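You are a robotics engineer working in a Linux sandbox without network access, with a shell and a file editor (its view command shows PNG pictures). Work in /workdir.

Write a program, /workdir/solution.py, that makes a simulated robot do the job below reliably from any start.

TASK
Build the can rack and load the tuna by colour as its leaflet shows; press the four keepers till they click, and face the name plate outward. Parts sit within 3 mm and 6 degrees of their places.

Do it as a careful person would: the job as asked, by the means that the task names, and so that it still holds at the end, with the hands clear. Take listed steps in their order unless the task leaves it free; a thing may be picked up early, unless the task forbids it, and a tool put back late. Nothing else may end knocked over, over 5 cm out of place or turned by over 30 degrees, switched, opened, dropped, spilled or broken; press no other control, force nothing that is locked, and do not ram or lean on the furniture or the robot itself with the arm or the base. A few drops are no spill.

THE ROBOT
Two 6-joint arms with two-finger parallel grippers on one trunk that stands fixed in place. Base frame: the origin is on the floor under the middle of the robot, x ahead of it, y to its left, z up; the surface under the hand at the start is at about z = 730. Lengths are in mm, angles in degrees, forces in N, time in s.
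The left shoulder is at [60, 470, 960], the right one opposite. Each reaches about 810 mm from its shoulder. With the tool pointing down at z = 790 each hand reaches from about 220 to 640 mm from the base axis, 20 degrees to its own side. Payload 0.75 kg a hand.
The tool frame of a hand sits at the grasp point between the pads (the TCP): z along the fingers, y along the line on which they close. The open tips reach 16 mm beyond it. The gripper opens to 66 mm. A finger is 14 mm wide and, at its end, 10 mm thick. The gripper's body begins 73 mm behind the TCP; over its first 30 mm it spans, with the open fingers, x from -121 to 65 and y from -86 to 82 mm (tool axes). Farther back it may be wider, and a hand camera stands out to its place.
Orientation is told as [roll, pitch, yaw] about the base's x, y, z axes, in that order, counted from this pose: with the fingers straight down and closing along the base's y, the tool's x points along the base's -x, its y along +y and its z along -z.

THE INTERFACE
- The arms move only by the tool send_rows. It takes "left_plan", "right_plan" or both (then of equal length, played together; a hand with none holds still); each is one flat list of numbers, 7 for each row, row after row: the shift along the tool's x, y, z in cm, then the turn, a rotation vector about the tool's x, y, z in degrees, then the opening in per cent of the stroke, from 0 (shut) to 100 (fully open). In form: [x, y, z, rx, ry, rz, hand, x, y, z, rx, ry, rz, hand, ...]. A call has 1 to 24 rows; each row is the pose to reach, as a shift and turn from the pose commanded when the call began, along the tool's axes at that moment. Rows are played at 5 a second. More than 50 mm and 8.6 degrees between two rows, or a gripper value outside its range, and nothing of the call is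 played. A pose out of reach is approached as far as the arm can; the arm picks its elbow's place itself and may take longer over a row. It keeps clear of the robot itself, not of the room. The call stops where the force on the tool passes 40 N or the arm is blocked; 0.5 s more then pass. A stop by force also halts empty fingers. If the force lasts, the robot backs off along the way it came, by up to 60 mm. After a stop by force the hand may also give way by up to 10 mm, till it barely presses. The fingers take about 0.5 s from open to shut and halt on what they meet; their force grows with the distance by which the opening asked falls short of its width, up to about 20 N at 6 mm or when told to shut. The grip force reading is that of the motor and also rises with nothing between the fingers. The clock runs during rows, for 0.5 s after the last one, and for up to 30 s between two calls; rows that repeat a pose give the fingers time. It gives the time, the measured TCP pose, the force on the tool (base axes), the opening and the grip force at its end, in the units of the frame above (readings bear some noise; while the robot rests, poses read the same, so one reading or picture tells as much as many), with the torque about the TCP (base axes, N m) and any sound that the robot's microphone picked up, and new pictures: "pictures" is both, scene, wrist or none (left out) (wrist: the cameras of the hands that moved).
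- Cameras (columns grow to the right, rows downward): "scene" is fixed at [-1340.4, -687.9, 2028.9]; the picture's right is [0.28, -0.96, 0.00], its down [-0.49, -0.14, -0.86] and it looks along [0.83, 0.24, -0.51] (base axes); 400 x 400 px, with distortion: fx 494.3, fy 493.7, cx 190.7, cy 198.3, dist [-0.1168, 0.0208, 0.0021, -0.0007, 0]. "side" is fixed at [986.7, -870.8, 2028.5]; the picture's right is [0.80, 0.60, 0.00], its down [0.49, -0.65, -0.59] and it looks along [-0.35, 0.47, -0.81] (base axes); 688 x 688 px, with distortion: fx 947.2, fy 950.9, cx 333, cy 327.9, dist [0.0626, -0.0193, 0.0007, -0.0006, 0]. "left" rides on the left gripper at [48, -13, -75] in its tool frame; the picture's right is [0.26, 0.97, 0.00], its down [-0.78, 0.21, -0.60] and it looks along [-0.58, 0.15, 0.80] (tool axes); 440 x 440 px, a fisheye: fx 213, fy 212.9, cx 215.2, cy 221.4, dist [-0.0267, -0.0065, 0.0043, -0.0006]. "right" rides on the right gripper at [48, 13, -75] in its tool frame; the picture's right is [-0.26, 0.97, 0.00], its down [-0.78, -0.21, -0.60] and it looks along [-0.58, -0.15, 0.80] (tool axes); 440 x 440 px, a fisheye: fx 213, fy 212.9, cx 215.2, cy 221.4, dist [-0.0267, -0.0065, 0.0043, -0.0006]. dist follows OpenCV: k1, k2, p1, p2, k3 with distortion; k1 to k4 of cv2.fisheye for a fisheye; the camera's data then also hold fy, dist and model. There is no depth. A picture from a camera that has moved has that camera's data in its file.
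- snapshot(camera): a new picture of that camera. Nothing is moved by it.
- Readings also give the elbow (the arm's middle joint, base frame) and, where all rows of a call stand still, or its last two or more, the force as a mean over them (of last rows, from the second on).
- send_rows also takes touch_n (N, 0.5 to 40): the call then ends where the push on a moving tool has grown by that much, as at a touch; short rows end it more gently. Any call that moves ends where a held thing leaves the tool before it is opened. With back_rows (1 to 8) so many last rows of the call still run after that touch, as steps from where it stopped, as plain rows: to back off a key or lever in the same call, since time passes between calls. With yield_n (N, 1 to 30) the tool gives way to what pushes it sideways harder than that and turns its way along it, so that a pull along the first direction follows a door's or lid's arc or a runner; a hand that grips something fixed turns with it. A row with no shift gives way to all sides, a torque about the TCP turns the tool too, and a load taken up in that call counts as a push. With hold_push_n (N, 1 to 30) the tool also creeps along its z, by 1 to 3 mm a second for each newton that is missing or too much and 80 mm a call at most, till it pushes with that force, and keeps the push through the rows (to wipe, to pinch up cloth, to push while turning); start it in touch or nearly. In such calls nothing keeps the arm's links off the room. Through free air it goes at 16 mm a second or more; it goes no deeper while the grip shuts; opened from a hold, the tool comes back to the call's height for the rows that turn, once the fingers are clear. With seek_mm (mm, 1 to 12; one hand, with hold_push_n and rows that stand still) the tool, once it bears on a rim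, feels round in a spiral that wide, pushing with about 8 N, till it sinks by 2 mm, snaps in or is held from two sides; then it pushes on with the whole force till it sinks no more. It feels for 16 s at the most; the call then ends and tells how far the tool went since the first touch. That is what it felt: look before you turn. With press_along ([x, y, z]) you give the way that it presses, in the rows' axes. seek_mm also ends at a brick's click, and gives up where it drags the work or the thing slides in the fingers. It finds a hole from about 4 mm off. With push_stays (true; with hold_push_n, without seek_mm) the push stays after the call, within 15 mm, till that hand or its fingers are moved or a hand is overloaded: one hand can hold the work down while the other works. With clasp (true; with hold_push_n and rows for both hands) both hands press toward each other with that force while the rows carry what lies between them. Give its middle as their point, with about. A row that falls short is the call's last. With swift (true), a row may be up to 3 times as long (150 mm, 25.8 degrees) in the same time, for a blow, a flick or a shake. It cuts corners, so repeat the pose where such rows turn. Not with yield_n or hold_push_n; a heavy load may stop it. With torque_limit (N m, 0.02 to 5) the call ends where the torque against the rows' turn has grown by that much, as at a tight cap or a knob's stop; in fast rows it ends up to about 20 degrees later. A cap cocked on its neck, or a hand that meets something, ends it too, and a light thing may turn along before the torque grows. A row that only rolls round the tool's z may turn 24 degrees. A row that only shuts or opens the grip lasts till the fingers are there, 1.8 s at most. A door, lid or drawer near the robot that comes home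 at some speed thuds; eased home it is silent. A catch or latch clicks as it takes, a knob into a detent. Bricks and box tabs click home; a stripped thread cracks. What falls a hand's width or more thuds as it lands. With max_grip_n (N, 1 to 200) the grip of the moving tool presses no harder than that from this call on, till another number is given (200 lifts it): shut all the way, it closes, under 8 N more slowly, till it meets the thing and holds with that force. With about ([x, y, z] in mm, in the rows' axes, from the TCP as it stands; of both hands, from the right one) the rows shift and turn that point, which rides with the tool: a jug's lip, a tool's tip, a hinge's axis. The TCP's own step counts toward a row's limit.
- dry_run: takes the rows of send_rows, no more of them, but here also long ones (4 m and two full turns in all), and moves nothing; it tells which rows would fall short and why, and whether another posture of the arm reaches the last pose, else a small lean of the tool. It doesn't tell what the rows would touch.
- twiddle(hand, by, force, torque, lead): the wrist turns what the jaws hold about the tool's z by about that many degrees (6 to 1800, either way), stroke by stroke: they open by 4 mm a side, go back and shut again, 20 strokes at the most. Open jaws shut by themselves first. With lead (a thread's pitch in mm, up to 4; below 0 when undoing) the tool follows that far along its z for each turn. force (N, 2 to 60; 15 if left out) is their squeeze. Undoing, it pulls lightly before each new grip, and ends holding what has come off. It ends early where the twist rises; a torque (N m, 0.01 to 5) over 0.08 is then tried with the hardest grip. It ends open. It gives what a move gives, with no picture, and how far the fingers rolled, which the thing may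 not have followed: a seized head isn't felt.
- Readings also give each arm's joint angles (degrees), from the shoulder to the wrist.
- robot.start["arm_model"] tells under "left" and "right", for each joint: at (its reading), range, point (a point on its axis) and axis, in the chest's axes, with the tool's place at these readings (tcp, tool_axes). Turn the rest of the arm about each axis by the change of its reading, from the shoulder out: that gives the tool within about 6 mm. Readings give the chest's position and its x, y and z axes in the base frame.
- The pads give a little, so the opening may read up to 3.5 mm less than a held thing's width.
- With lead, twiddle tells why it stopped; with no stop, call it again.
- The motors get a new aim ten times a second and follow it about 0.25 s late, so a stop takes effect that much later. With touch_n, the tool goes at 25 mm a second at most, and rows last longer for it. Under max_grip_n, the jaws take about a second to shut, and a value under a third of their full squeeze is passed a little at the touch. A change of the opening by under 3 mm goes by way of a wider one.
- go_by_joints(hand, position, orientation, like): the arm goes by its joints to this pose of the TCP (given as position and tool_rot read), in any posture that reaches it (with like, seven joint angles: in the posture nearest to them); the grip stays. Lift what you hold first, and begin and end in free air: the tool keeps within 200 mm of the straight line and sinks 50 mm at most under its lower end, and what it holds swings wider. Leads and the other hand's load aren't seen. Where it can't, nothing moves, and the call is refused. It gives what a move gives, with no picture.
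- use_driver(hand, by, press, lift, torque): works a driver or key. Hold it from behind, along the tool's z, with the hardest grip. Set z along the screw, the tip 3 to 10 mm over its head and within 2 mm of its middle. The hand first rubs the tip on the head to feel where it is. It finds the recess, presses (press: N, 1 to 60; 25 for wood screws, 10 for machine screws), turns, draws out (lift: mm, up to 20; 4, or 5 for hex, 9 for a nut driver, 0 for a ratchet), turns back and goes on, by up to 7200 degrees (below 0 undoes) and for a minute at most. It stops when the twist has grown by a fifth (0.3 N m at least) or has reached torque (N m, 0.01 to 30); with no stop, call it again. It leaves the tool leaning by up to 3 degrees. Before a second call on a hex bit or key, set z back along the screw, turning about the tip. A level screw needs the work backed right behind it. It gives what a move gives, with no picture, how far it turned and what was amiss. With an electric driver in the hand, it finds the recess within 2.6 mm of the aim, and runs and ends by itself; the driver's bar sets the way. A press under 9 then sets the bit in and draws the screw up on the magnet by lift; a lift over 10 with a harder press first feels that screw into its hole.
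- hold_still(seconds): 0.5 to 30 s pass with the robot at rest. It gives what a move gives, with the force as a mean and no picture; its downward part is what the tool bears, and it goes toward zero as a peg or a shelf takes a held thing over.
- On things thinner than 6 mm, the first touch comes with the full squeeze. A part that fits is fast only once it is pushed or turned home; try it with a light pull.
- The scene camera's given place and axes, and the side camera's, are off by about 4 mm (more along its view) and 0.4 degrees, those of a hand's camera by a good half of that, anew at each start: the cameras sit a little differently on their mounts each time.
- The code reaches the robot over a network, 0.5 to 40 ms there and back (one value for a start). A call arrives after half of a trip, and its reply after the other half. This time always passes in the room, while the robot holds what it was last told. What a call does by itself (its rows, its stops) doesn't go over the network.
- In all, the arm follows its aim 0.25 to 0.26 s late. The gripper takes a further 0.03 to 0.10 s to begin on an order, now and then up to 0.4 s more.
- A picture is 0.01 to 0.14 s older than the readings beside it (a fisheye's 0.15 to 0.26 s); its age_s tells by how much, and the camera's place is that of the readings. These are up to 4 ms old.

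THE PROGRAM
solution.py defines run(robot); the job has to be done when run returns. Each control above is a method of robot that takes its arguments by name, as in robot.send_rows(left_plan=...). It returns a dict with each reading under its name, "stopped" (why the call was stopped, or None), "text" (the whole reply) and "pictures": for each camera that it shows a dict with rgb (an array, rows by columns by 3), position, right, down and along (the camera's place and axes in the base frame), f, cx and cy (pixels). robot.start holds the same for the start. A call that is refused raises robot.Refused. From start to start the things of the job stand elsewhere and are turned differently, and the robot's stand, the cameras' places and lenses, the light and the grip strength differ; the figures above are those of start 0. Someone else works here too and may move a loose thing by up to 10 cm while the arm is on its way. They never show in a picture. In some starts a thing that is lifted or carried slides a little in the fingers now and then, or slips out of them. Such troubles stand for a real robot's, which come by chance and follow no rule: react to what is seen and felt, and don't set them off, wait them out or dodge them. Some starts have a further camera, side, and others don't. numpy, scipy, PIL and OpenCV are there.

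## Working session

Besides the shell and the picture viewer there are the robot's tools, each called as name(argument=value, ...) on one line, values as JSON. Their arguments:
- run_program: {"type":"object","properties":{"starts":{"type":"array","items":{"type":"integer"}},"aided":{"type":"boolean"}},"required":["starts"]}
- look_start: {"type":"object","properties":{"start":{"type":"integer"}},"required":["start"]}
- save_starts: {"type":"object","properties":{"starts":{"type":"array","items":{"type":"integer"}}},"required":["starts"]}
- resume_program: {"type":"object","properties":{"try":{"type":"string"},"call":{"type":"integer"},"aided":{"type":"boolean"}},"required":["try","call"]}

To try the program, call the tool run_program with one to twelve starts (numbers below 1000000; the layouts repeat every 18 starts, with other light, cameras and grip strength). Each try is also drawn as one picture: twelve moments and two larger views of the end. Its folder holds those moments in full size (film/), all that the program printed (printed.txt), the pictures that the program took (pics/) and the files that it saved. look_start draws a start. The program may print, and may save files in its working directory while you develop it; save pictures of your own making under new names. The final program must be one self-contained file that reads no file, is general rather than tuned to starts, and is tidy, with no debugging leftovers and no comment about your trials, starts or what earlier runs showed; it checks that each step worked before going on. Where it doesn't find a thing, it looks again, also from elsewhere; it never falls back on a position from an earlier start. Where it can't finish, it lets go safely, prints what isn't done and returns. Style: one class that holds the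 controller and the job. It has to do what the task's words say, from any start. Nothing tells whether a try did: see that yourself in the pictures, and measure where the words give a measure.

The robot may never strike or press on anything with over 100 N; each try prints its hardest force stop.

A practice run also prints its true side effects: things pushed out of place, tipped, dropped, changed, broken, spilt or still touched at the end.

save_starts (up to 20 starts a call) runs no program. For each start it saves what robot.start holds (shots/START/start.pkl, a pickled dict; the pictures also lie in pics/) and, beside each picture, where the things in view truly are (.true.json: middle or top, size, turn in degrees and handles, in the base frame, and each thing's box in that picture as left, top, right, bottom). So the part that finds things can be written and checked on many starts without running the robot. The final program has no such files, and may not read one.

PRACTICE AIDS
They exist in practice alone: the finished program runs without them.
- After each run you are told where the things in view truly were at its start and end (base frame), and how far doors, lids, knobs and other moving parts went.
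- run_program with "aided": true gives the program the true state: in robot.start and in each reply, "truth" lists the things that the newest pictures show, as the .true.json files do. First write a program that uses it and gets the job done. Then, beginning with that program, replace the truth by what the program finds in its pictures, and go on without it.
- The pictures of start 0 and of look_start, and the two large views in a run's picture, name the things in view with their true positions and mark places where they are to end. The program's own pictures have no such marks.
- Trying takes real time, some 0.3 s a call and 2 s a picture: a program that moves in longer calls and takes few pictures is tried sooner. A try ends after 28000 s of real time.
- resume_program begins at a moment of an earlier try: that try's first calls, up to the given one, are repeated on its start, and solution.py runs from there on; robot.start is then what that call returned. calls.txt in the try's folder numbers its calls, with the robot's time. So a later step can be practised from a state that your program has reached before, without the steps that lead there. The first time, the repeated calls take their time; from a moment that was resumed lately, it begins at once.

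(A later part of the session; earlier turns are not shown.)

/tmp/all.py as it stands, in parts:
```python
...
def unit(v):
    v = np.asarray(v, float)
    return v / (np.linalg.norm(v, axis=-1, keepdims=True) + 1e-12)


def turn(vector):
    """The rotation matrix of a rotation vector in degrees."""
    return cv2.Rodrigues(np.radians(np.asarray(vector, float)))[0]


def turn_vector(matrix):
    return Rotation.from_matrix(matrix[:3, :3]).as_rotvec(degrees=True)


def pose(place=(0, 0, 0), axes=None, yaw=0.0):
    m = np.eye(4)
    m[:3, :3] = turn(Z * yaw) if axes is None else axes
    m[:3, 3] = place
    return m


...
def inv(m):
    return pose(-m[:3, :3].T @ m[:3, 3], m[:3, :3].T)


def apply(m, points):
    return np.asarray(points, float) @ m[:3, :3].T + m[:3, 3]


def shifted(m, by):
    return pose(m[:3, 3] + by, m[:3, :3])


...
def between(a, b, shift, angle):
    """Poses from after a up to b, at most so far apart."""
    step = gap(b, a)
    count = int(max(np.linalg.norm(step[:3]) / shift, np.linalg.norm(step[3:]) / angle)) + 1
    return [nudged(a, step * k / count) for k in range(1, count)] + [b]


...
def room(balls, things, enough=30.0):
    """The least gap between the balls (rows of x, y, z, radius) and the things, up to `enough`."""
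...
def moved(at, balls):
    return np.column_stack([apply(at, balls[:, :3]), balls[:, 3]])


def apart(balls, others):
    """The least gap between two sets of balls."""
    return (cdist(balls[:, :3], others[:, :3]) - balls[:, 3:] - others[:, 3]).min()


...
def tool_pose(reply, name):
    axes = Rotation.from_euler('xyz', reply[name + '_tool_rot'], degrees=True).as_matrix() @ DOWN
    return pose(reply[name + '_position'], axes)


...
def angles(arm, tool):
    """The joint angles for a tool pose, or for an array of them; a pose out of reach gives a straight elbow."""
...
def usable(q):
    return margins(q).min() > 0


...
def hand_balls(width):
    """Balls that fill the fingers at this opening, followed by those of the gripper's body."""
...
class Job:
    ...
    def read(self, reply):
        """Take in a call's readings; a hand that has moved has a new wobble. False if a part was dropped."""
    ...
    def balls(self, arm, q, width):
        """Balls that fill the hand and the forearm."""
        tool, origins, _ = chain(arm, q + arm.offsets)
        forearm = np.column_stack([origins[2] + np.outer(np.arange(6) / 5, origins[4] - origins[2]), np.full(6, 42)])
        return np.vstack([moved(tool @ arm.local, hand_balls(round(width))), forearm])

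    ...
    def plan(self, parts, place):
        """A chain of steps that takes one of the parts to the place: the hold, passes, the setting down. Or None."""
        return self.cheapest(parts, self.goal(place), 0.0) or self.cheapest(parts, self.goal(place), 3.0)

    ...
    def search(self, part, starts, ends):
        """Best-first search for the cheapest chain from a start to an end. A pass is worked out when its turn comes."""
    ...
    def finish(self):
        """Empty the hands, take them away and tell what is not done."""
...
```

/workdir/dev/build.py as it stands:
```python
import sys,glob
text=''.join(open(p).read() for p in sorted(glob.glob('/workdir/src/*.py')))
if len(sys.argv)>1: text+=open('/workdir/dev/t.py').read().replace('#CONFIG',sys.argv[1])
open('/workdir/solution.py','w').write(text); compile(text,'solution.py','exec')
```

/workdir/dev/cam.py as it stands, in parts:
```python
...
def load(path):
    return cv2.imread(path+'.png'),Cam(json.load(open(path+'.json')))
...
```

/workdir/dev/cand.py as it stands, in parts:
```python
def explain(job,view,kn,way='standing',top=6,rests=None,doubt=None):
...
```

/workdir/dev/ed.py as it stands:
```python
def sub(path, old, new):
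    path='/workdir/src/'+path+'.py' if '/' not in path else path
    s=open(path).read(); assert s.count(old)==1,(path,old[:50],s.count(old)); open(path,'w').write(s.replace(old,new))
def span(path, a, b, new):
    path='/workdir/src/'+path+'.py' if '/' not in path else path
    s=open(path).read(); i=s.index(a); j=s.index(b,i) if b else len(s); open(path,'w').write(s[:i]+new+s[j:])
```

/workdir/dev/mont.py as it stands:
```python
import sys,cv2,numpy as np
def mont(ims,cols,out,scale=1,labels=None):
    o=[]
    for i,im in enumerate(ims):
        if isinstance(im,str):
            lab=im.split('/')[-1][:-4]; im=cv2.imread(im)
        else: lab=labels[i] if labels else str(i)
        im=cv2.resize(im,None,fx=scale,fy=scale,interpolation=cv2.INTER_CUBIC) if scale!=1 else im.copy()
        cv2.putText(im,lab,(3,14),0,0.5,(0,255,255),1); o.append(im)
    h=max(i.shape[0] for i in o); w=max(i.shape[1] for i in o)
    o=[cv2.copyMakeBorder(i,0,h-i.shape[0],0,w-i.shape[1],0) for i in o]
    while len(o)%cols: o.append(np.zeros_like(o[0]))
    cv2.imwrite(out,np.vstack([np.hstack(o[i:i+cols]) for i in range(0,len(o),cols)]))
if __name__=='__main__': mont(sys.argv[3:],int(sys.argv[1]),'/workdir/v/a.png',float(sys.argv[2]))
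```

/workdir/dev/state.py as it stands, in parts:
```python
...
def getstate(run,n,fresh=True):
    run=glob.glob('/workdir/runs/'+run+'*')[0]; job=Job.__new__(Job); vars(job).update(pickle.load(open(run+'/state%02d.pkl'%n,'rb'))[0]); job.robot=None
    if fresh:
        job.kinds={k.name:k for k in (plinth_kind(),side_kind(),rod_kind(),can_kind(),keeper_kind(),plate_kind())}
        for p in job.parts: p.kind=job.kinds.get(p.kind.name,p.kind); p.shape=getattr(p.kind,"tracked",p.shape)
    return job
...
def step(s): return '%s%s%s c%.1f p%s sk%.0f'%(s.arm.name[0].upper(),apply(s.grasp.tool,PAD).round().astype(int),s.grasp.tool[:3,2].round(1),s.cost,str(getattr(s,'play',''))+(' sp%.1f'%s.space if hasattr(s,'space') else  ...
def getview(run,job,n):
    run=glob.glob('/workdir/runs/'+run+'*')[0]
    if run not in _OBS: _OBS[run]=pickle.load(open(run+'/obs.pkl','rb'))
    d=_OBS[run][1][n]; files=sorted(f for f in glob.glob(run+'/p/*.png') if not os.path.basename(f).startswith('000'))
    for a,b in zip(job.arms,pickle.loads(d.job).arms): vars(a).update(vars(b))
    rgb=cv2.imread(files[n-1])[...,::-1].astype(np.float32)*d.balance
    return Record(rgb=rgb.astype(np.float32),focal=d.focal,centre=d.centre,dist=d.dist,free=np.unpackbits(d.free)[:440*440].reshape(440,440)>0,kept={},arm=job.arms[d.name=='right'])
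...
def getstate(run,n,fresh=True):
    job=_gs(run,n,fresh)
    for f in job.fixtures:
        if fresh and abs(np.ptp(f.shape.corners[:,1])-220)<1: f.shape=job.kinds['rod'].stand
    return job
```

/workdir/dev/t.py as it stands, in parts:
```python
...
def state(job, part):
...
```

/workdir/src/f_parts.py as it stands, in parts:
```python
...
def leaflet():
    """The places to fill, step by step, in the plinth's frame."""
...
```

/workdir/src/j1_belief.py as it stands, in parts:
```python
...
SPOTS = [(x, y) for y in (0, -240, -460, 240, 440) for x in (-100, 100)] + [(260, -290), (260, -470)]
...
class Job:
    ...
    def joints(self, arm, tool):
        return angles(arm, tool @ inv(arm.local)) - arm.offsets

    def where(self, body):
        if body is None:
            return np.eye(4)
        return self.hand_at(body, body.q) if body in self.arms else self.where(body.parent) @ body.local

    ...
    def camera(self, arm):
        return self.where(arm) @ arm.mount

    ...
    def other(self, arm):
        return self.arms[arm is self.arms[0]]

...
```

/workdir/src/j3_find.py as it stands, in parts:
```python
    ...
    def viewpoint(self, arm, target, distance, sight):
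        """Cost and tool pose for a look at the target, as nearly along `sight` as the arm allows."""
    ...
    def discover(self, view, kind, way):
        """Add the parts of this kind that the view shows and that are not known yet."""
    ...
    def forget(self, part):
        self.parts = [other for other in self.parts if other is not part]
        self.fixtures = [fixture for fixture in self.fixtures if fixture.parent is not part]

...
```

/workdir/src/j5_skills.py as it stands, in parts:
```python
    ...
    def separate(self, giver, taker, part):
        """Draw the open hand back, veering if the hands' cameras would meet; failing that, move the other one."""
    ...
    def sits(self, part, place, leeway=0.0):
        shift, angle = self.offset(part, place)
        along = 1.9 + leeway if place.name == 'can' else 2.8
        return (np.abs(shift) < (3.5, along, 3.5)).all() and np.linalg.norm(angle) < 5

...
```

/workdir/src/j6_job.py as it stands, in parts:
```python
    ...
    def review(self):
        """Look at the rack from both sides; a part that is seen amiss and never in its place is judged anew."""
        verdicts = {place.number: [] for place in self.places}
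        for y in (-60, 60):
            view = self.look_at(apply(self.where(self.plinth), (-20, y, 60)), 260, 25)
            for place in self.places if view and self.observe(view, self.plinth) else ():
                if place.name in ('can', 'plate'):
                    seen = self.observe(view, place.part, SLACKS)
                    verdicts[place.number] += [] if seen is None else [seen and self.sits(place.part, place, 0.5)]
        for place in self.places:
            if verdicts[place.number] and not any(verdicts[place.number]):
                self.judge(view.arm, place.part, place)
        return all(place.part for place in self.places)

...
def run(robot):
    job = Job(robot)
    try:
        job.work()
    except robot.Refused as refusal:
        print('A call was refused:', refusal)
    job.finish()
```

```bash
cd /workdir && cat > dev/u25.py <<'E'
exec(open('/workdir/dev/state.py').read())
job=getstate('024_start1814',9)
for p in list(job.parts):
    if p.kind.name=='keeper' and not p.place: job.forget(p)
for n in (112,113,126,128,140,142,146,148,82):
    j=pickle.loads(pickle.dumps(job)); v=getview('024_start1814',j,n); c=j.camera(v.arm)[:3,3]; d=np.array([725,-260,735])-c
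    f=j.discover(v,j.kinds['keeper'],'lying'); print(n,c.round(),round(np.linalg.norm(d)),round(unit(d)[2],2),[(j.where(p)[:3,3].round(),round(p.share,2)) for p in f])
    if n==113: explain(j,v,'keeper','lying',3)
    if f and n==82: keep=j,f[0]
j,p=keep; import time
for dx,dy in ((0,0),(40,0),(40,-80),(80,-60)):
    q=p.local.copy(); p.local=shifted(q,np.array([dx,dy,0.])); t=time.time(); s=j.plan([p],j.places[9]); print(p.local[:3,3].round(),s and [step(x) for x in s],round(time.time()-t)); p.local=q
for spot in SPOTS[-2:]:
  for tilt,h in ((25,-40),(10,0),(30,40)):
    c,t=j.viewpoint(j.arms[1],apply(j.where(j.mat),(*spot,0)),280,turn(Z*h)@turn(-Y*tilt)@-Z); print(spot,tilt,h,round(c,1),None if t is None else (t@j.arms[1].mount)[:3,3].round())
E
python dev/u25.py
```

```text
112 [ 445. -368. 1005.] 403 -0.67 []
113 [ 444. -157. 1003.] 401 -0.67 []
  rest 1 [-145. -252.  -10.] yaw -94 merit 0.56 seen 31 paint 0.00 weakest 0.27 taken part view 0.25 
  rest 2 [ -25. -126.   -8.] yaw 0 merit 0.50 seen 102 paint 0.07 weakest 0.35 taken  view 0.67 
  rest 2 [ -12. -127.   -8.] yaw 0 merit 0.50 seen 107 paint 0.12 weakest 0.38 taken  view 0.67 
126 [434. -99. 983.] 415 -0.6 []
128 [ 435. -318.  984.] 386 -0.64 []
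140 [ 486.  293. 1020.] 666 -0.43 []
142 [ 485.  493. 1021.] 841 -0.34 []
146 [ 432. -277.  983.] 385 -0.65 []
148 [ 434. -497.  983.] 449 -0.55 []
82 [ 602. -234.  875.] 189 -0.75 [(array([ 727., -260.,  739.]), np.float64(0.93)), (array([ 623., -308.,  740.]), np.float64(0.62))]
[ 727. -260.  739.] ['R[2 0 7][-0.6  0.  -0.8] c9.8 p15.0 sk20', 'R[2 0 7][-0.6  0.  -0.8] c1.6 p22.0 sk0'] 2
[ 767. -260.  739.] ['R[27  0  7][-0.7  0.  -0.7] c17.1 p22.0 sk29', 'L[27  0  1][-0.5  0.   0.9] c3.3 p16 sk0', 'R[0 0 3][ 0.  0. -1.] c3.6 p16 sk0', 'R[0 0 3][ 0.  0. -1.] c0.7 p22.0 sk0'] 2
[ 767. -340.  739.] ['R[2 0 7][-0.6  0.  -0.8] c22.3 p22.0 sk41', 'R[2 0 7][-0.6  0.  -0.8] c1.6 p22.0 sk0'] 2
[ 807. -320.  739.] None 2
(260, -290) 25 -40 10.3 [ 594. -147.  985.]
(260, -290) 10 0 5.3 [ 653. -237. 1018.]
(260, -290) 30 40 1.7 [ 594. -327.  985.]
(260, -470) 25 -40 6.3 [ 596. -327.  984.]
(260, -470) 10 0 3.7 [ 655. -417. 1018.]
(260, -470) 30 40 2.0 [ 596. -507.  984.]
```

```bash
cd /workdir && cat > dev/hs.py <<'E'
exec(open('/workdir/dev/state.py').read())
import re, collections
cnt=collections.Counter()
for d in sorted(glob.glob('/workdir/runs/018_start*')+glob.glob('/workdir/runs/02[34]_start*')):
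    start,rec=pickle.load(open(d+'/rec.pkl','rb')); lines=open(d+'/log.txt').read().splitlines(); inh=False
    V=pickle.load(open(d+'/obs.pkl','rb'))[1]; job=getstate(os.path.basename(d),0)
    for i,l in enumerate(lines):
        if 'hand_over' in l: inh=True
        elif re.search(r's  (plan|put|pick)',l): inh=False
        m=re.search(r'^ *(\d+) p(\d+) .* grab (\w+\d) ([LR])(.*) c.*-> True',l)
        if inh and m:
            n=int(m.group(1)); r=rec[n][2]; v=V[int(m.group(2))]
            for a,b in zip(job.arms,pickle.loads(v.job).arms): vars(a).update(vars(b)); a.q=angles(a,tool_pose(r,a.name)); a.width=r[a.name+'_width']
            taker=job.arms[m.group(4)=='R']; giver=job.other(taker); _,shape,at=[p for p in v.parts if p[0]==m.group(3)][0]
            part=Record(shape=shape,parent=None,local=at); got=[]
            job.glide=lambda arm,tool,s: got.append((arm,tool)) or True
            job.separate(giver,taker,part); hand=job.where(giver); tool=got[0][1]; sh=(inv(hand)@tool)[:3,3].round()
            B=lambda t:np.vstack([moved(s,hand_balls(round(giver.width))) for s in between(hand,t,8,5)])
            ok=usable(job.joints(giver,tool)); cnt[(m.group(3)[:3],sh[0])]+=1; o=job.balls(taker,taker.q,taker.width)
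            if sh[0] or not ok: print(d[-4:],n,m.group(3),sh[0],ok,'gap %.0f -> %.0f'%(apart(B(hand@pose(-60*Z)),o),apart(B(tool),o)),'part %.1f -> %.1f'%(room(B(hand@pose(-60*Z)),[(shape,at)]),room(B(tool),[(shape,at)])))
print(cnt)
E
python dev/hs.py
```

```text
1804 287 keeper27 -60.0 True gap -17 -> 6 part 5.8 -> 5.8
1812 258 keeper28 -40.0 True gap -0 -> 11 part 6.3 -> 6.4
1817 193 keeper25 -20.0 True gap 5 -> 15 part 5.5 -> 5.4
1821 371 plate6 -20.0 True gap -4 -> 14 part 5.8 -> 5.8
1805 287 keeper28 -40.0 True gap -7 -> 13 part 5.9 -> 6.2
1806 37 side21 -60.0 True gap -12 -> 9 part 5.0 -> 4.9
1807 50 side20 -60.0 True gap -9 -> 12 part 5.9 -> 6.0
1807 283 keeper29 -20.0 True gap -0 -> 12 part 5.1 -> 5.1
1813 323 keeper28 -20.0 True gap -1 -> 11 part 4.8 -> 4.7
1814 192 keeper28 -60.0 True gap -16 -> 8 part 5.2 -> 5.4
1815 251 keeper27 -60.0 True gap -11 -> 10 part 5.5 -> 5.5
1839 312 plate6 -20.0 True gap -5 -> 14 part 5.4 -> 5.4
Counter({('kee', np.float64(0.0)): 36, ('sid', np.float64(0.0)): 18, ('can', np.float64(0.0)): 13, ('rod', np.float64(0.0)): 8, ('pla', np.float64(0.0)): 6, ('kee', np.float64(-60.0)): 3, ('kee', np.float64(-20.0)): 3, ('kee', np.float64(-40.0)): 2, ('pla', np.float64(-20.0)): 2, ('sid', np.float64(-60.0)): 2})
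```

```bash
cd /workdir && cat dev/ce.py; python dev/ce.py 023; python dev/ce.py 024
```

```text
# true end errors of the parts (from the last truth lists) beside the believed ones
exec(open('/workdir/dev/tools.py').read()); import re
for run in sorted(g for a in sys.argv[1:] for g in glob.glob('/workdir/runs/'+a+'*')):
    s,rec=pickle.load(open(run+'/rec.pkl','rb'))
    T=[r[2].get('truth') or [] for r in rec if r[0]=='snapshot'][-2:]
    T=[t for tt in T for t in tt]
    pl=[t for t in T if 'plinth' in t['name']]
    if not pl or sum('tuna' in t['name'] and t['centre'][2]>800 for t in T)<6: continue
    P=pose(pl[-1]['centre'],yaw=pl[-1]['yaw']+90); 
    if P[0,0]<0: P=P@pose(yaw=180)
    rel=lambda t:apply(inv(P),np.array(t['centre']))
    y0=np.mean([0]+[rel(t)[1]-112*np.sign(rel(t)[1]) for t in T if 'stepped' in t['name']])
    end={p[2]:p[3] for p in pickle.load(open(run+'/end.pkl','rb'))}; Pb=[p[3] for p in pickle.load(open(run+'/end.pkl','rb')) if p[0].startswith('plinth')][0]
    log=open(run+'/log.txt').read().split('fill #'); out=''
    for pc in leaflet():
        if pc.name not in('can','rod'): continue
        c=[t for t in T if {'can':'tuna','rod':'collared'}[pc.name] in t['name']]
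        t=min(c,key=lambda t:np.linalg.norm(rel(t)[:2]-pc.local[:2,3])); e=rel(t)[1]-y0-pc.local[1,3]
        seg=[g for g in log if g.startswith('%d%s'%(pc.number,pc.name))][0]
        ys=re.findall(r'check (\w) .*vs place \((\S+) (\S+)',seg)
        out+=' | %s%d %+.1f'%(ys[-1][0],pc.number,e)+('(%s %s %.1f)'%(ys[-2][2],ys[-1][2],(inv(Pb@pc.local)@end[pc.number])[1,3]) if pc.name=='can' else '')
    print(run[-3:],out)
800  | R2 +0.0 | R3 +0.0 | R4 -1.0 | L5 -1.0 | R11 +0.0(0.9 0.1 -0.0) | R12 -1.0(-0.5 -1.1 -1.1) | R13 +0.0(-0.6 -1.4 -0.4) | R14 +1.0(0.5 0.7 1.0) | R15 +1.0(-0.9 -1.1 0.4) | R16 +0.0(0.6 0.6 0.2) | R17 +2.0(1.3 1.8 1.6) | R18 +0.0(-0.3 -0.4 -0.6)
801  | L2 +1.0 | L3 +0.0 | L4 +0.0 | L5 +1.0 | R11 -1.0(0.3 -0.3 -1.0) | R12 -1.0(-0.8 0.2 0.6) | R13 -1.0(-0.5 -0.0 -0.6) | R14 +0.0(-0.2 0.2 -0.0) | R15 +0.0(-0.3 -1.0 -0.0) | R16 +0.0(0.1 0.2 0.1) | R17 +1.0(0.4 1.2 0.9) | R18 +1.0(-0.2 0.6 -0.8)
802  | R2 +0.0 | L3 +0.0 | L4 +1.0 | L5 +0.0 | R11 +0.0(-0.2 -0.2 0.1) | R12 +0.0(0.3 -0.0 0.4) | R13 +0.0(0.1 -0.2 0.2) | R14 +0.0(-0.4 -0.1 0.0) | R15 +0.0(-0.1 0.1 0.1) | R16 +1.0(0.7 0.9 0.6) | R17 -1.0(-0.0 -0.8 -1.1) | R18 +0.0(0.3 0.5 -0.3)
805  | L2 +0.4 | L3 +0.4 | L4 +0.4 | L5 +0.4 | R11 +0.4(0.7 0.8 0.7) | R12 -0.6(0.7 -0.7 -0.6) | R13 +0.4(0.4 -0.4 0.1) | R14 -0.6(0.1 -0.3 -0.2) | R15 +0.4(0.1 0.1 0.4) | R16 +1.4(0.6 1.3 1.3) | R17 -0.6(-1.1 -1.1 -0.9) | R18 -0.6(-0.5 -0.6 -0.6)
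806  | R2 -1.5 | L3 -0.3 | L4 +0.2 | L5 +0.3 | L11 -0.9(0.3 0.2 0.1) | L12 +0.1(-0.5 -0.0 -0.2) | R13 -0.9(-0.7 -0.6 -0.6) | R14 -0.9(-0.5 -0.9 -1.0) | R15 -1.3(-0.6 -0.8 -0.8) | R16 -2.3(-1.0 0.2 -0.4) | R17 +0.7(0.4 1.0 1.1) | R18 -0.3(-0.2 0.5 0.4)
807  | L2 -1.0 | L3 -1.0 | L4 +0.0 | L5 +0.0 | R11 +0.0(-0.1 0.1 0.7) | R12 +0.0(0.5 0.4 0.5) | R13 +0.0(-0.6 -1.1 0.0) | R14 +1.0(0.7 1.1 1.3) | R15 +0.0(-0.1 0.4 0.3) | R16 -1.0(0.3 0.1 -0.2) | R17 -1.0(-0.4 -1.9 -0.2) | R18 +0.0(0.3 0.7 0.6)
808  | R2 -0.6 | L3 -0.6 | L4 -0.6 | L5 -0.6 | R11 -0.6(0.9 0.7 0.2) | R12 -1.6(-1.1 -1.0 -1.1) | R13 +0.4(0.2 0.2 0.2) | R14 -0.6(-0.8 -0.9 -1.1) | R15 +0.4(0.1 0.4 0.2) | R16 +0.4(-0.2 -0.5 -0.1) | R17 +0.4(-0.4 -0.4 -0.7) | R18 -0.6(-0.9 -1.2 -2.0)
809  | R2 +0.9 | L3 +0.7 | L4 +0.2 | L5 -0.9 | R11 +0.3(0.3 0.2 0.5) | R12 -0.7(0.4 -0.8 -0.5) | R13 +0.3(-0.1 -0.9 0.1) | R14 -0.7(-1.0 -0.7 -0.6) | R15 -0.3(0.6 0.7 0.1) | R16 -2.3(-0.9 -2.3 -2.2) | R17 +0.7(0.3 0.5 0.5) | R18 +0.7(-0.2 -0.1 -0.4)
810  | L2 +0.0 | L3 -1.0 | L4 -1.0 | L5 -1.0 | R11 -1.0(-1.6 -0.6 -0.6) | L12 -1.0(-0.5 -0.5 -0.8) | R13 -1.0(-0.7 -1.1 -1.3) | R14 +0.0(-0.5 -0.4 -0.7) | R15 +0.0(-0.2 -0.1 -0.4) | L16 +0.0(-0.0 -0.1 -0.4) | R17 +0.0(-0.0 -1.1 -0.4) | R18 +1.0(0.4 0.8 0.8)
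811  | L2 +0.0 | L3 +0.0 | L4 +0.0 | L5 +1.0 | R11 +1.0(0.2 0.8 1.2) | L12 +1.0(-0.2 0.5 0.9) | R13 -2.0(-0.2 -1.2 -1.0) | R14 +0.0(-0.5 -0.7 -0.1) | R15 +0.0(-1.2 -1.1 -0.3) | R16 -2.0(-1.1 -1.2 -1.6) | R17 +1.0(0.6 1.2 1.0) | R18 -1.0(-0.4 -1.0 -2.0)
813  | R2 +0.0 | L3 +1.0 | R4 +0.0 | L5 +0.0 | R11 +1.0(0.2 0.3 0.7) | R12 +1.0(0.8 0.5 1.0) | R13 +1.0(0.7 0.8 1.5) | R14 +0.0(-0.3 -0.3 0.2) | R15 +0.0(-0.0 0.1 0.1) | R16 +1.0(0.9 0.7 0.6) | R17 +0.0(0.9 0.5 0.3) | R18 +0.0(-0.3 0.2 -0.2)
815  | L2 -1.0 | L3 -1.0 | L4 -1.0 | L5 +0.0 | L11 +1.0(-0.3 -0.3 0.2) | L12 -1.0(-0.8 -1.5 -1.5) | R13 +1.0(0.7 0.4 0.3) | R14 +0.0(0.5 -0.5 -0.5) | R15 +0.0(-0.5 -0.6 -0.4) | L16 +0.0(-0.4 -0.6 -0.6) | R17 +0.0(0.2 0.1 -0.0) | R18 +0.0(-0.6 0.2 -0.4)
839  | L2 +2.0 | L3 +0.2 | L4 -2.2 | L5 -3.0 | R11 +2.2(0.6 0.3 1.9) | R12 +2.4(1.0 0.9 0.2) | R13 -0.0(0.1 0.3 0.8) | R14 +0.8(0.6 1.0 0.5) | R15 -2.0(2.5 -0.5 -1.5) | R16 -0.8(-0.5 -1.3 -0.6) | L17 -3.2(-4.1 0.4 -1.0) | L18 -1.4(-0.9 -0.8 -2.4)
```

```bash
cd /workdir && grep -B1 "judge" runs/024_start1839/log.txt | grep -v "^--" | grep -v "judge.*OK" | sed -e 's/held ([^)]*)//' | cut -c1-150; grep -A22 "review" runs/024_start1839/log.txt | cut -c1-150; grep -n -A22 "^def leaflet" src/f_parts.py;  grep -n -A24 "^def rod_kind" src/f_parts.py
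```

```text
 51 p22   234s  check L side25 -> True share 0.77 vs place (-0.5 0.3 1.6)(-0.4 -0.2 -0.1) errP (1.3 -0.3 2.1) tilt 0
 82 p33   298s  check R side22 -> True share 0.73 vs place (-3.1 0.6 0.8)(0.7 1.1 0.1) errP (1.7 -0.8 1.4) tilt 0
103 p41   358s  check L rod27 -> True share 0.79 vs place (0.0 0.8 1.0)(-0.7 0.0 0.1) errP (0.3 -0.5 1.1) tilt 22
124 p49   414s  check L rod24 -> True share 0.77 vs place (-0.6 0.2 0.6)(-0.6 0.0 0.2) errP (0.7 -0.8 0.6) tilt 25
143 p57   456s  check L rod21 -> True share 0.84 vs place (-0.1 0.1 -0.3)(-0.0 -0.0 -0.1) errP (0.1 -1.2 -0.3) tilt 15
164 p65   498s  check L rod23 -> True share 0.75 vs place (1.2 -1.4 0.5)(-0.3 -0.0 0.2) errP (0.5 -0.8 0.5) tilt 15
189 p75   625s  check R keeper29 -> True share 0.83 vs place (-0.5 0.0 -0.2)(-0.5 -2.1 0.5)
225 p87   715s  check L keeper28 -> True share 0.90 vs place (-0.0 -0.6 0.5)(0.1 -0.2 0.3)
252 p97   809s  check R keeper30 -> True share 0.84 vs place (-1.3 0.4 -3.1)(-0.1 -0.2 -0.6)
290 p111  939s  check L keeper31 -> True share 0.89 vs place (0.4 -0.3 -0.1)(0.3 1.0 0.1)
338 p127 1064s  check L plate6 -> None share 0.58 vs place (0.7 -0.4 2.5)(-0.3 -0.1 0.0) errP (-0.6 -0.8 2.5) tilt 0
360 p135 1112s  check R can11 -> True share 0.97 vs place (-0.7 0.3 -1.2)(0.3 0.0 -0.2) errP (-0.1 0.4 -0.3) tilt 90
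379 p143 1155s  check R can15 -> True share 0.98 vs place (-0.9 0.9 -1.2)(0.2 0.0 -0.2) errP (0.3 1.0 -0.3) tilt 90
398 p151 1197s  check R can7 -> True share 0.88 vs place (0.1 0.3 -0.9)(0.2 0.0 0.1) errP (0.0 0.2 -1.1) tilt 90
419 p159 1245s  check R can8 -> True share 0.96 vs place (-0.6 1.0 -0.5)(0.4 0.0 0.1) errP (1.7 1.4 -0.8) tilt 90
443 p169 1299s  check R can9 -> True share 0.87 vs place (2.8 -0.5 -0.5)(-4.0 0.0 1.2) errP (-2.9 -0.7 0.3) tilt 90
463 p177 1340s  check R can10 -> True share 0.98 vs place (-0.3 -1.3 -0.2)(0.3 0.0 -0.2) errP (-0.8 -0.5 0.6) tilt 90
506 p193 1455s  check L can12 -> True share 0.85 vs place (1.3 0.4 -2.9)(1.8 -0.0 -0.4) errP (-0.5 -2.7 -2.1) tilt 90
546 p208 1542s  check L can13 -> True share 0.90 vs place (-2.0 -0.8 -1.6)(0.1 0.0 -0.1) errP (2.6 -1.4 -0.8) tilt 90
552 p211 1556s  check R can15 -> True share 0.77 errP (-0.7 1.1 0.2) tilt 90
558 p214 1569s  judge R can15 -> None REJECTED
559 p215 1569s  check R can7 -> True share 0.97 errP (1.4 1.9 0.4) tilt 90
566 p218 1582s  judge R can7 -> None REJECTED
567 p219 1582s  check R can8 -> None share 0.95 errP (2.0 1.8 0.3) tilt 90
573 p222 1592s  judge R can8 -> None REJECTED
598 p231 1642s  check R can15 -> True share 0.89 vs place (-0.5 -0.0 0.2)(-1.0 0.0 0.2) errP (-0.3 1.8 1.0) tilt 90
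624 p239 1700s  check R can7 -> True share 0.90 vs place (-0.1 -0.2 -0.1)(-1.4 0.0 1.4) errP (0.1 2.7 0.6) tilt 90
644 p247 1741s  check L can8 -> True share 1.00 vs place (-0.2 0.7 -0.5)(-0.1 0.0 0.1) errP (1.3 0.7 0.2) tilt 90
546 p208 1542s review 
552 p211 1556s  check R can15 -> True share 0.77 errP (-0.7 1.1 0.2) tilt 90
558 p214 1569s  judge R can15 -> None REJECTED
559 p215 1569s  check R can7 -> True share 0.97 errP (1.4 1.9 0.4) tilt 90
566 p218 1582s  judge R can7 -> None REJECTED
567 p219 1582s  check R can8 -> None share 0.95 errP (2.0 1.8 0.3) tilt 90
573 p222 1592s  judge R can8 -> None REJECTED
573 p222 1592s fill #0side
573 p222 1592s fill #1side
573 p222 1592s fill #2rod
573 p222 1592s fill #3rod
573 p222 1592s fill #4rod
573 p222 1592s fill #5rod
573 p222 1592s fill #6keeper
573 p222 1592s fill #7keeper
573 p222 1592s fill #8keeper
573 p222 1592s fill #9keeper
573 p222 1592s fill #10plate
573 p222 1592s fill #11can
573 p222 1592s fill #12can
573 p222 1592s  plan [can15] #12can -> [R[(0 0 23)](0.0 0.0 -1.0) c5.9 play6.0, R[(0 0 23)](0.0 0.0 -1.0) c3.8 play6.0]  [12s cpu]
573 p222 1592s  pick R[(0 0 23)](0.0 0.0 -1.0) c5.9 play6.0
575 p223 1608s   check R can15 -> True share 0.90 vs place (-0.4 3.5 -0.5)(-0.5 0.0 -0.2) errP (-0.1 1.3 0.3) tilt 90
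--
644 p247 1741s review 
649 p249 1752s finish 
214:def leaflet():
215-    """The places to fill, step by step, in the plinth's frame."""
216-    places = [('side', None, (4, y, -GROOVE)) for y in (-112, 112)]
217-    steps = ((43, HIGH - GROOVE), (-35, LOW - GROOVE))
218-    places += [('rod', None, (x + notch, 0, z - 7)) for x, z in steps for notch in (24, -24)]
219-    places += [('keeper', None, (x, y, z)) for x, z in steps for y in (112, -112)]
220-    places += [('plate', None, (-84.3, 0, -SLOT))]
221-    for (x, z), colours in zip(steps, (('blue', 'yellow'), ('red', 'green'))):
222-        places += [('can', colours[y < 0], (x, y, z - 7 + 28.8)) for y in (25, 75, -25, -75)]
223-    places = [Record(number=number, name=name, colour=colour, local=pose(at), base=None, part=None, unlatched=False)
224-              for number, (name, colour, at) in enumerate(places)]
225-    for place in places:
226-        if place.name == 'keeper':
227-            place.base = places[int(place.local[1, 3] > 0)]
228-    return places
229-
230-
231-def twist(kind, grip, tools):
232-    """What it costs that the weight of a part, gripped so, turns it between the fingers at these tool poses."""
233-    torque = np.cross(apply(inv(grip), kind.centre) - PAD, tools[..., 2, :3])
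234-    return kind.weight * np.abs(torque[..., 1]) / 25 + np.linalg.norm(torque, axis=-1) / 50
235-
236-
129:def rod_kind():
130-    shape = new_shape('black')
131-    add_drum(shape, -120, 120, 5)
132-    for y in range(-100, 101, 50):
133-        add_drum(shape, y - 3.5, y + 3.5, 8.7)
134-        add_tube(shape, y - 3.5, y + 3.5, 8.7, 4)
135-        for end in (-Y, Y):
136-            add_circle(shape, y * Y + 3.5 * end, end, 8.7, 24, 'rim')
137-    stand = add_block(new_shape(''), (-25, -110, -17), (25, 110, -12))
138-    for y in (-75, 75):
139-        add_block(stand, (-21, y - 6, -12), (21, y + 6, 0))
140-    kind = new_kind('rod', shape, [(0 * Z, 17), (0 * Z, 8.7)], count=4, weight=0.6, ends=112 * Y, push=0.5, stand=stand,
141-                    setting=skews(drops=(0, 5)), rolls=True, symmetries=rolls(5))
142-    add_grasps(kind, [25 * Y], X, -Z, range(-60, 61, 20), 10)
143-    add_grasps(kind, [75 * Y], X, -Z, (-30, 0, 30), 10, cost=4.0)
144-    add_grasps(kind, [30 * Y], X, -Z, (-39, -34), 10, 4.0, cost=3.0)
145-    return kind
146-
147-
148-def keeper_kind():
149-    """Origin under the middle of its bar, where it bears on the side."""
150-    shape = new_shape('dark')
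151-    add_box(shape, (-34, -6, 0), (34, 6, 11))
152-    add_box(shape, (-11, 6.2, -12), (11, 9.2, 11))
153-    add_box(shape, (-11, -9.2, -12), (11, -6.2, 11))
```

```bash
cd /workdir && cat > dev/ce2.py <<'E'
# exact-ish end errors: true (rounded) vs believed, in the true plinth frame
exec(open('/workdir/dev/tools.py').read()); import re
for run in sorted(g for a in sys.argv[1:] for g in glob.glob('/workdir/runs/'+a+'*')):
    s,rec=pickle.load(open(run+'/rec.pkl','rb'))
    T=[t for r in [r for r in rec if r[0]=='snapshot'][-2:] for t in r[2].get('truth') or []]
    pl=[t for t in T if 'plinth' in t['name']]
    if not pl: continue
    print(pl[-1]); P=pose(pl[-1]['centre'],yaw=pl[-1]['yaw']+90)
    E=pickle.load(open(run+'/end.pkl','rb')); Pb=[p[3] for p in E if p[0].startswith('plinth')][0]
    print('believed plinth',Pb[:3,3].round(1),turn_vector(Pb).round(2))
    for tag,col,n,at in sorted([e for e in E if e[2] is not None],key=lambda e:e[2]):
        pc=leaflet()[n]; w={'can':'tuna','rod':'collared','side':'stepped','plate':'name'}.get(pc.name)
        if not w: continue
        t=min([t for t in T if w in t['name']],key=lambda t:np.linalg.norm(apply(inv(P),np.array(t['centre']))[:2]-pc.local[:2,3]))
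        print(n,pc.name,'true',(apply(inv(P),np.array(t['centre']))[:2]-pc.local[:2,3]).round(1),'believed',((inv(Pb)@at)[:2,3]-pc.local[:2,3]).round(1))
E
python dev/ce2.py 024_start1839 023_start1806
```

```text
{'name': 'bamboo plinth', 'centre': [526.0, -2.0, 752.0], 'size': [256.0, 188.0, 20.0], 'yaw': -91.0, 'tilt': 0, 'foot_top_z': [742.0, 762.0]}
believed plinth [530.6  -7.3 761.8] [-0.06 -0.08 -1.63]
0 side true [-0.  -0.9] believed [ 0.3 -0.4]
1 side true [0.  0.1] believed [0.3 0.6]
2 rod true [ 0.  -1.8] believed [ 0.7 -0.2]
3 rod true [-1.  -0.7] believed [0.3 0. ]
4 rod true [ 0.  -0.2] believed [0.7 0.4]
5 rod true [-1. -0.] believed [0.2 1. ]
10 plate true [ 0.3 -0.5] believed [0.8 1. ]
11 can true [-0.4 -1.3] believed [0.9 0.1]
12 can true [-0.3 -0.2] believed [ 0.7 -0.2]
13 can true [-0.5 -1.3] believed [ 1.  -0.6]
14 can true [-0.7 -1.3] believed [ 0.7 -1. ]
15 can true [-0.4 -1.6] believed [ 1.  -0.8]
16 can true [-0.3 -2.6] believed [ 0.5 -0.4]
17 can true [-0.6  0.4] believed [1.  1.1]
18 can true [-0.7 -0.6] believed [0.8 0.4]
{'name': 'bamboo plinth', 'centre': [500.0, 6.0, 752.0], 'size': [256.0, 188.0, 20.0], 'yaw': 95.0, 'tilt': 0, 'foot_top_z': [742.0, 762.0]}
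believed plinth [509.5   2.4 761.6] [   0.06   -0.05 -175.39]
0 side true [ 0.2 -0.8] believed [-0.  -0.3]
1 side true [-0.1  1.1] believed [-0.2  1. ]
2 rod true [0.5 3.1] believed [0.2 2.3]
3 rod true [0.3 2.3] believed [ 0.2 -1.2]
4 rod true [ 1.  -0.1] believed [ 0.4 -0.8]
5 rod true [-0.4 -1.8] believed [-0.5 -1.7]
10 plate true [ 0.9 -0.7] believed [ 1.  -0.4]
11 can true [0.6 3.3] believed [0.3 1.9]
12 can true [-0.2  1.6] believed [-0.3  0.2]
13 can true [0.2 2.2] believed [-0.3  0.8]
14 can true [0.7 0.9] believed [-0.3  0.5]
15 can true [0.1 0.1] believed [ 0.9 -1.5]
16 can true [ 0.3 -0.7] believed [-0.1 -0.6]
17 can true [ 0.5 -2.1] believed [ 1.1 -1. ]
18 can true [ 0.1 -2.3] believed [-1.6 -2.4]
```

```bash
cd /workdir && awk '$1>=420 && $1<=546' runs/024_start1839/log.txt | sed -e 's/held ([^)]*)//' -e 's/share //' -e 's/tilt .*//' | grep -v "plan\|pick\|grab" | cut -c1-150
```

```text
421 p160 1260s   check R can9 -> True 0.98 errP (-4.0 0.3 1.1) 
423 p161 1262s   check R can9 -> True 0.99 errP (-4.0 0.1 0.9) 
425 p162 1264s   check R can9 -> True 0.99 errP (-3.9 0.2 0.9) 
428 p163 1267s   check R can9 -> True 0.99  errP (-3.8 1.5 0.5) 
428 p163 1267s  put can9 #15can R[(-1 -0 23)](-0.0 0.0 -1.0) c13.6 play6.0
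431 p164 1283s   check R can9 -> True 0.74  vs place (-0.5 4.9 49.2)(-5.1 0.0 1.1) errP (0.8 -0.9 0.0) 
433 p165 1285s   check R can9 -> True 0.67  vs place (-1.5 4.3 30.5)(-5.0 0.0 1.3) errP (0.7 -1.1 0.4) 
435 p166 1287s   check R can9 -> True 0.67  vs place (-2.1 3.1 30.5)(-5.2 0.0 1.6) errP (0.3 -0.9 0.3) 
437 p167 1289s   check R can9 -> True 0.67  vs place (-1.7 2.8 30.1)(-5.2 0.0 1.6) errP (0.8 -0.7 -0.0) 
438 p167 1295s   seat R [2] -> True left (-0.6 -0.6 -3.5)F(4 4 1) push 0
439 p168 1295s   check R can9 -> None 0.67  vs place (0.6 2.5 2.3)(-4.7 0.0 1.7) errP (0.5 -1.5 0.2) 
443 p169 1299s  check R can9 -> True 0.87 vs place (2.8 -0.5 -0.5)(-4.0 0.0 1.2) errP (-2.9 -0.7 0.3) 
443 p169 1299s  judge R can9 -> None OK
443 p169 1299s fill #16can
445 p170 1308s   check R can10 -> True 0.98 errP (-4.7 1.8 0.9) 
447 p171 1310s   check R can10 -> True 0.99 errP (-4.7 1.9 0.7) 
449 p172 1311s   check R can10 -> True 0.98 errP (-4.6 2.0 0.6) 
452 p173 1315s   check R can10 -> True 0.99  errP (-5.1 1.1 0.5) 
452 p173 1315s  put can10 #16can R[(0 0 23)](-0.0 -0.0 -1.0) c1.9 play6.0
455 p174 1328s   check R can10 -> True 0.98  vs place (1.7 4.0 44.1)(0.6 -0.0 0.2) errP (-1.4 0.1 0.0) 
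457 p175 1330s   check R can10 -> True 0.99  vs place (-1.1 1.1 25.3)(0.2 0.0 -0.1) errP (-1.8 -0.8 0.2) 
458 p175 1336s   seat R [2] -> True left (0.7 0.6 0.4)F(4 5 6) push 0
459 p176 1336s   check R can10 -> True 0.95  vs place (-1.3 -0.5 0.3)(-0.1 0.0 -0.1) errP (-0.8 -0.2 0.2) 
463 p177 1340s  check R can10 -> True 0.98 vs place (-0.3 -1.3 -0.2)(0.3 0.0 -0.2) errP (-0.8 -0.5 0.6) 
463 p177 1340s  judge R can10 -> None OK
463 p177 1340s fill #17can
465 p178 1355s   check R can12 -> True 0.93 errP (-3.6 2.2 -0.3) 
467 p179 1357s   check R can12 -> True 0.86 errP (-3.2 2.3 -0.4) 
470 p180 1360s   check R can12 -> True 0.75  errP (-3.3 1.6 -1.0) 
470 p180 1360s  hand_over can12 L[(0 0 23)](0.0 0.0 -1.0) c4.5 play16
473 p181 1382s   check R can12 -> True 0.85  errP (-1.1 2.3 -0.8) 
476 p182 1390s   check L can12 -> True 0.99  errP (-0.2 -1.4 -1.5) 
478 p183 1392s   check L can12 -> True 0.98  errP (0.0 -1.6 -1.3) 
480 p184 1393s   check L can12 -> True 0.85  errP (0.1 -1.7 -1.0) 
486 p185 1404s   check L can12 -> True 0.99  errP (-0.2 -2.4 -0.7) 
486 p185 1404s  put can12 #17can L[(-0 -0 24)](0.0 0.0 -1.0) c7.6 play22.0
490 p186 1429s   check L can12 -> True 0.99  vs place (-1.4 -8.0 42.6)(11.5 -0.0 -1.2) errP (1.5 -3.1 0.4) 
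492 p187 1431s   check L can12 -> True 0.92  vs place (2.7 -5.0 21.8)(11.6 -0.0 -0.8) errP (-0.3 -2.4 -0.4) 
494 p188 1434s   check L can12 -> True 0.92  vs place (1.5 -5.9 21.9)(11.4 -0.0 -0.9) errP (-0.2 -2.4 -0.3) 
496 p189 1436s   check L can12 -> True 0.95  vs place (0.2 -5.2 24.7)(11.6 -0.0 -1.0) errP (0.1 -2.0 -0.5) 
497 p189 1442s   seat L [2] -> True left (0.8 -2.3 4.3)F(-3 1 6) push 0
498 p190 1442s   check L can12 -> True 0.85  vs place (-1.0 -2.0 3.4)(12.3 -0.0 -1.1) errP (-0.4 -2.1 -0.8) 
500 p191 1444s   check L can12 -> True 0.94  vs place (-1.0 -4.6 24.6)(11.5 -0.0 -1.4) errP (-0.6 -2.4 -0.6) 
501 p191 1450s   seat L [2] -> True left (0.5 -1.6 3.7)F(3 -4 8) push 0
502 p192 1450s   check L can12 -> True 0.89  vs place (-0.8 -4.1 2.8)(12.2 -0.0 -1.2) errP (0.3 -1.0 -0.4) 
506 p193 1455s  check L can12 -> True 0.85 vs place (1.3 0.4 -2.9)(1.8 -0.0 -0.4) errP (-0.5 -2.7 -2.1) 
506 p193 1455s  judge L can12 -> None OK
506 p193 1455s fill #18can
508 p194 1463s   check R can13 -> True 0.92 errP (-4.0 1.4 -0.3) 
510 p195 1464s   check R can13 -> True 0.98 errP (-3.8 1.1 -0.9) 
512 p196 1466s   check R can13 -> True 0.98 errP (-3.9 1.1 -0.6) 
515 p197 1470s   check R can13 -> True 0.97  errP (-5.1 2.0 -0.6) 
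515 p197 1470s  hand_over can13 L[(0 0 23)](0.0 0.0 -1.0) c4.8 play16
519 p198 1487s   check R can13 -> True 0.83  errP (-0.1 3.1 -1.6) 
522 p199 1494s   check L can13 -> True 0.97  errP (0.2 0.2 0.1) 
524 p200 1496s   check L can13 -> True 0.94  errP (-0.2 -0.2 -0.3) 
526 p201 1497s   check L can13 -> True 0.98  errP (-0.2 -0.3 -0.1) 
531 p202 1506s   check L can13 -> True 0.99  errP (-0.2 -1.0 0.3) 
531 p202 1506s  put can13 #18can L[(1 -0 21)](-0.0 0.0 -1.0) c1.0 play6.0
534 p203 1520s   check L can13 -> True 0.59  vs place (-1.7 0.6 45.6)(0.3 0.0 -0.1) errP (2.4 -1.7 0.3) 
536 p204 1523s   check L can13 -> False 0.59  vs place (-1.7 0.5 25.5)(0.3 0.0 0.2) errP (1.4 -1.7 -0.7) 
537 p204 1530s   seat L [2] -> True left (0.9 -1.1 3.0)F(-3 4 5) push 0
538 p205 1530s   check L can13 -> True 0.55  vs place (-1.6 1.2 -0.6)(0.4 0.0 0.4) errP (2.4 -1.4 0.1) 
540 p206 1532s   check L can13 -> False 0.55  vs place (0.5 -0.6 24.3)(-0.0 0.0 0.2) errP (3.1 -1.7 -1.0) 
541 p206 1538s   seat L [2] -> True left (1.1 0.1 -0.2)F(1 -0 2) push 0
542 p207 1538s   check L can13 -> True 0.63  vs place (-1.8 -0.9 -0.6)(0.1 0.0 0.2) errP (3.4 -1.3 -0.8) 
546 p208 1542s  check L can13 -> True 0.90 vs place (-2.0 -0.8 -1.6)(0.1 0.0 -0.1) errP (2.6 -1.4 -0.8) 
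546 p208 1542s  judge L can13 -> None OK
546 p208 1542s review 
```

```bash
cd /workdir && cat > dev/tr.py <<'E'
# track of true y (plinth frame) of the rods and cans on the rack through the snapshots
exec(open('/workdir/dev/tools.py').read())
for run in sorted(g for a in sys.argv[1:] for g in glob.glob('/workdir/runs/'+a+'*')):
    s,rec=pickle.load(open(run+'/rec.pkl','rb')); last={}; P=None; places=leaflet(); out=[]
    for n,r in enumerate(rec):
        T=(r[2].get('truth') or []) if r[0]=='snapshot' else []
        for t in T:
            if 'plinth' in t['name']: P=pose(t['centre'],yaw=t['yaw']+90)@pose(10*Z)
        if P is None: continue
        ch=[]
        for t in T:
            for pc in places:
                if {'can':'tuna','rod':'collared'}.get(pc.name,'?') in t['name']:
                    e=apply(inv(P),np.array(t['centre']))-pc.local[:3,3]
                    if abs(e[0])<3 and abs(e[1])<9 and abs(e[2])<1.6:
                        if pc.number in last and abs(e[1]-last[pc.number])>1.4: ch.append('#%d %+.0f>%+.0f'%(pc.number,last[pc.number],e[1]))
                        if pc.number not in last or abs(e[1]-last[pc.number])>1.4: last[pc.number]=e[1]
        if ch: out.append('%d: %s'%(n+1,' '.join(ch)))
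    print(run[-4:],' | '.join(out))
E
python dev/tr.py 018 023 024
```

```text
1803 
1804 172: #3 -3>-1 | 299: #5 +1>-1 | 303: #4 -2>+0 | 309: #2 -1>+1 #3 -1>+1 #5 -1>+1 | 324: #2 +1>+7 #4 +0>+3 #3 +1>+7 #5 +1>+3 | 332: #2 +7>+1 #4 +3>+0 #3 +7>+1 #5 +3>+0 | 376: #3 +1>-1 | 504: #14 +0>+3 | 548: #16 +3>-1
1812 130: #2 +1>-1 | 396: #13 -3>+0 | 477: #17 -2>+1
1816 129: #2 +0>-2 | 297: #2 -2>+0 | 346: #11 -2>+2 | 350: #11 +2>-0 | 412: #13 -1>+1
1817 117: #3 +0>-2 | 121: #3 -2>+0 | 144: #2 -1>-3 #3 +0>-2 | 164: #2 -3>-1 #3 -2>+0 | 209: #2 -1>+1 #4 -2>+0 | 265: #2 +1>-1 | 302: #2 -1>+1 | 360: #12 -2>+2 | 402: #14 +2>-1
1821 154: #4 +0>-2 | 210: #3 -2>+0 | 340: #4 -2>-0 | 452: #12 -1>+1 | 580: #17 -4>-2 | 622: #18 -1>+1
1800 203: #2 -1>-4 #3 +0>-3 #4 +0>-2 | 205: #2 -4>-2 #3 -3>-1 | 207: #2 -2>-4 #3 -1>-3 | 253: #2 -4>+0 #3 -3>+1 | 261: #2 +0>-5 #3 +1>-4 | 269: #2 -5>+1 #3 -4>+1 | 278: #3 +1>+3 #4 -2>+0 #5 -2>+1 | 307: #2 +1>-1 #3 +3>+0 #5 +1>-1 | 355: #2 -1>+1 | 378: #2 +1>-1 | 420: #11 -2>+1 | 546: #17 -2>+1 | 552: #17 +1>-2 | 556: #17 -2>+1 | 560: #15 -1>+1
1801 272: #3 +0>+2 | 292: #3 +2>+0 | 361: #11 +1>-1 | 480: #18 -1>+1
1802 98: #2 +1>-1 | 145: #2 -1>-3 | 149: #2 -3>-1 #4 -2>+1
1805 155: #3 -2>+0 | 193: #4 +0>-2 #2 +0>-4 #3 +0>-3 | 195: #2 -4>-1 #3 -3>+1 | 197: #5 -2>+1 | 241: #3 +1>+3 | 299: #5 +1>-1 #3 +3>+0 | 303: #3 +0>-2 | 305: #3 -2>+0 | 312: #5 -1>+1 | 399: #4 -2>+0 | 420: #12 +2>+0
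1806 144: #2 -1>-3 | 148: #2 -3>-1 | 158: #3 -3>+0
1807 121: #2 +2>-1 | 125: #2 -1>+1 | 233: #2 +1>-1 | 472: #17 +1>-1
1808 170: #3 -2>+0 | 206: #4 -1>+1 | 340: #5 +1>-1 #4 +1>-1 | 401: #12 +1>-2
1809 146: #2 -0>-3 | 172: #2 -3>-1 | 262: #2 -1>+1 | 374: #12 +0>-2 | 450: #15 +1>-1 #14 -2>+0 | 473: #17 +2>-0 | 477: #17 -0>-2 | 500: #17 -2>+1
1810 248: #3 +1>+3 | 267: #2 +1>-1 #3 +3>+1 | 365: #3 +1>-1 | 377: #11 -3>-1
1811 335: #2 -1>-3 | 339: #2 -3>-1 | 344: #3 -1>-4 #2 -1>-4 | 348: #3 -4>-2 #2 -4>-2 | 447: #3 -2>+1 #11 -3>+3 | 453: #11 +3>-2 | 457: #2 -2>+0 #11 -2>+3 | 464: #11 +3>+1 | 505: #12 -1>+1 | 543: #13 +0>-2 | 545: #14 +2>-1 | 567: #15 +2>-1 | 637: #18 +1>-1
1813 132: #3 -1>+4 | 160: #3 +4>+0 | 162: #3 +0>+2 | 174: #2 +1>-5 #4 +1>-3 #3 +2>-5 | 180: #2 -5>-1 #4 -3>+1 #3 -5>-1 | 213: #4 +1>-1 | 339: #3 -1>+3 | 361: #3 +3>+1 | 367: #2 -1>-3 | 369: #2 -3>-1
1814 
1815 204: #3 -1>+1 | 340: #3 +1>-1 | 419: #11 -2>+1
1839 498: #2 +0>+2 #11 +0>+2 #14 +1>+3 | 502: #3 -1>+1 #12 +2>+5 #13 +1>+4 | 506: #14 +3>+5 | 538: #11 +2>+4 | 542: #18 -0>-2 | 586: #2 +2>+4 | 594: #12 +5>+1 | 620: #13 +4>+2 | 640: #14 +5>+1
```

```bash
cd /workdir && cat > /tmp/e.py <<'E'
exec(open('/workdir/dev/ed.py').read())
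sub('j6_job',"self.sits(place.part, place, 0.5)","self.sits(place.part, place, 0.2)")
sub('j6_job',"""        print('A call was refused:', refusal)
    job.finish()""","""        print('A call was refused:', refusal)
    finally:
        job.finish()""")
E
python /tmp/e.py && cp -r src old/src025 && python dev/build.py "CAP=800"
```

```text
(no output)
```

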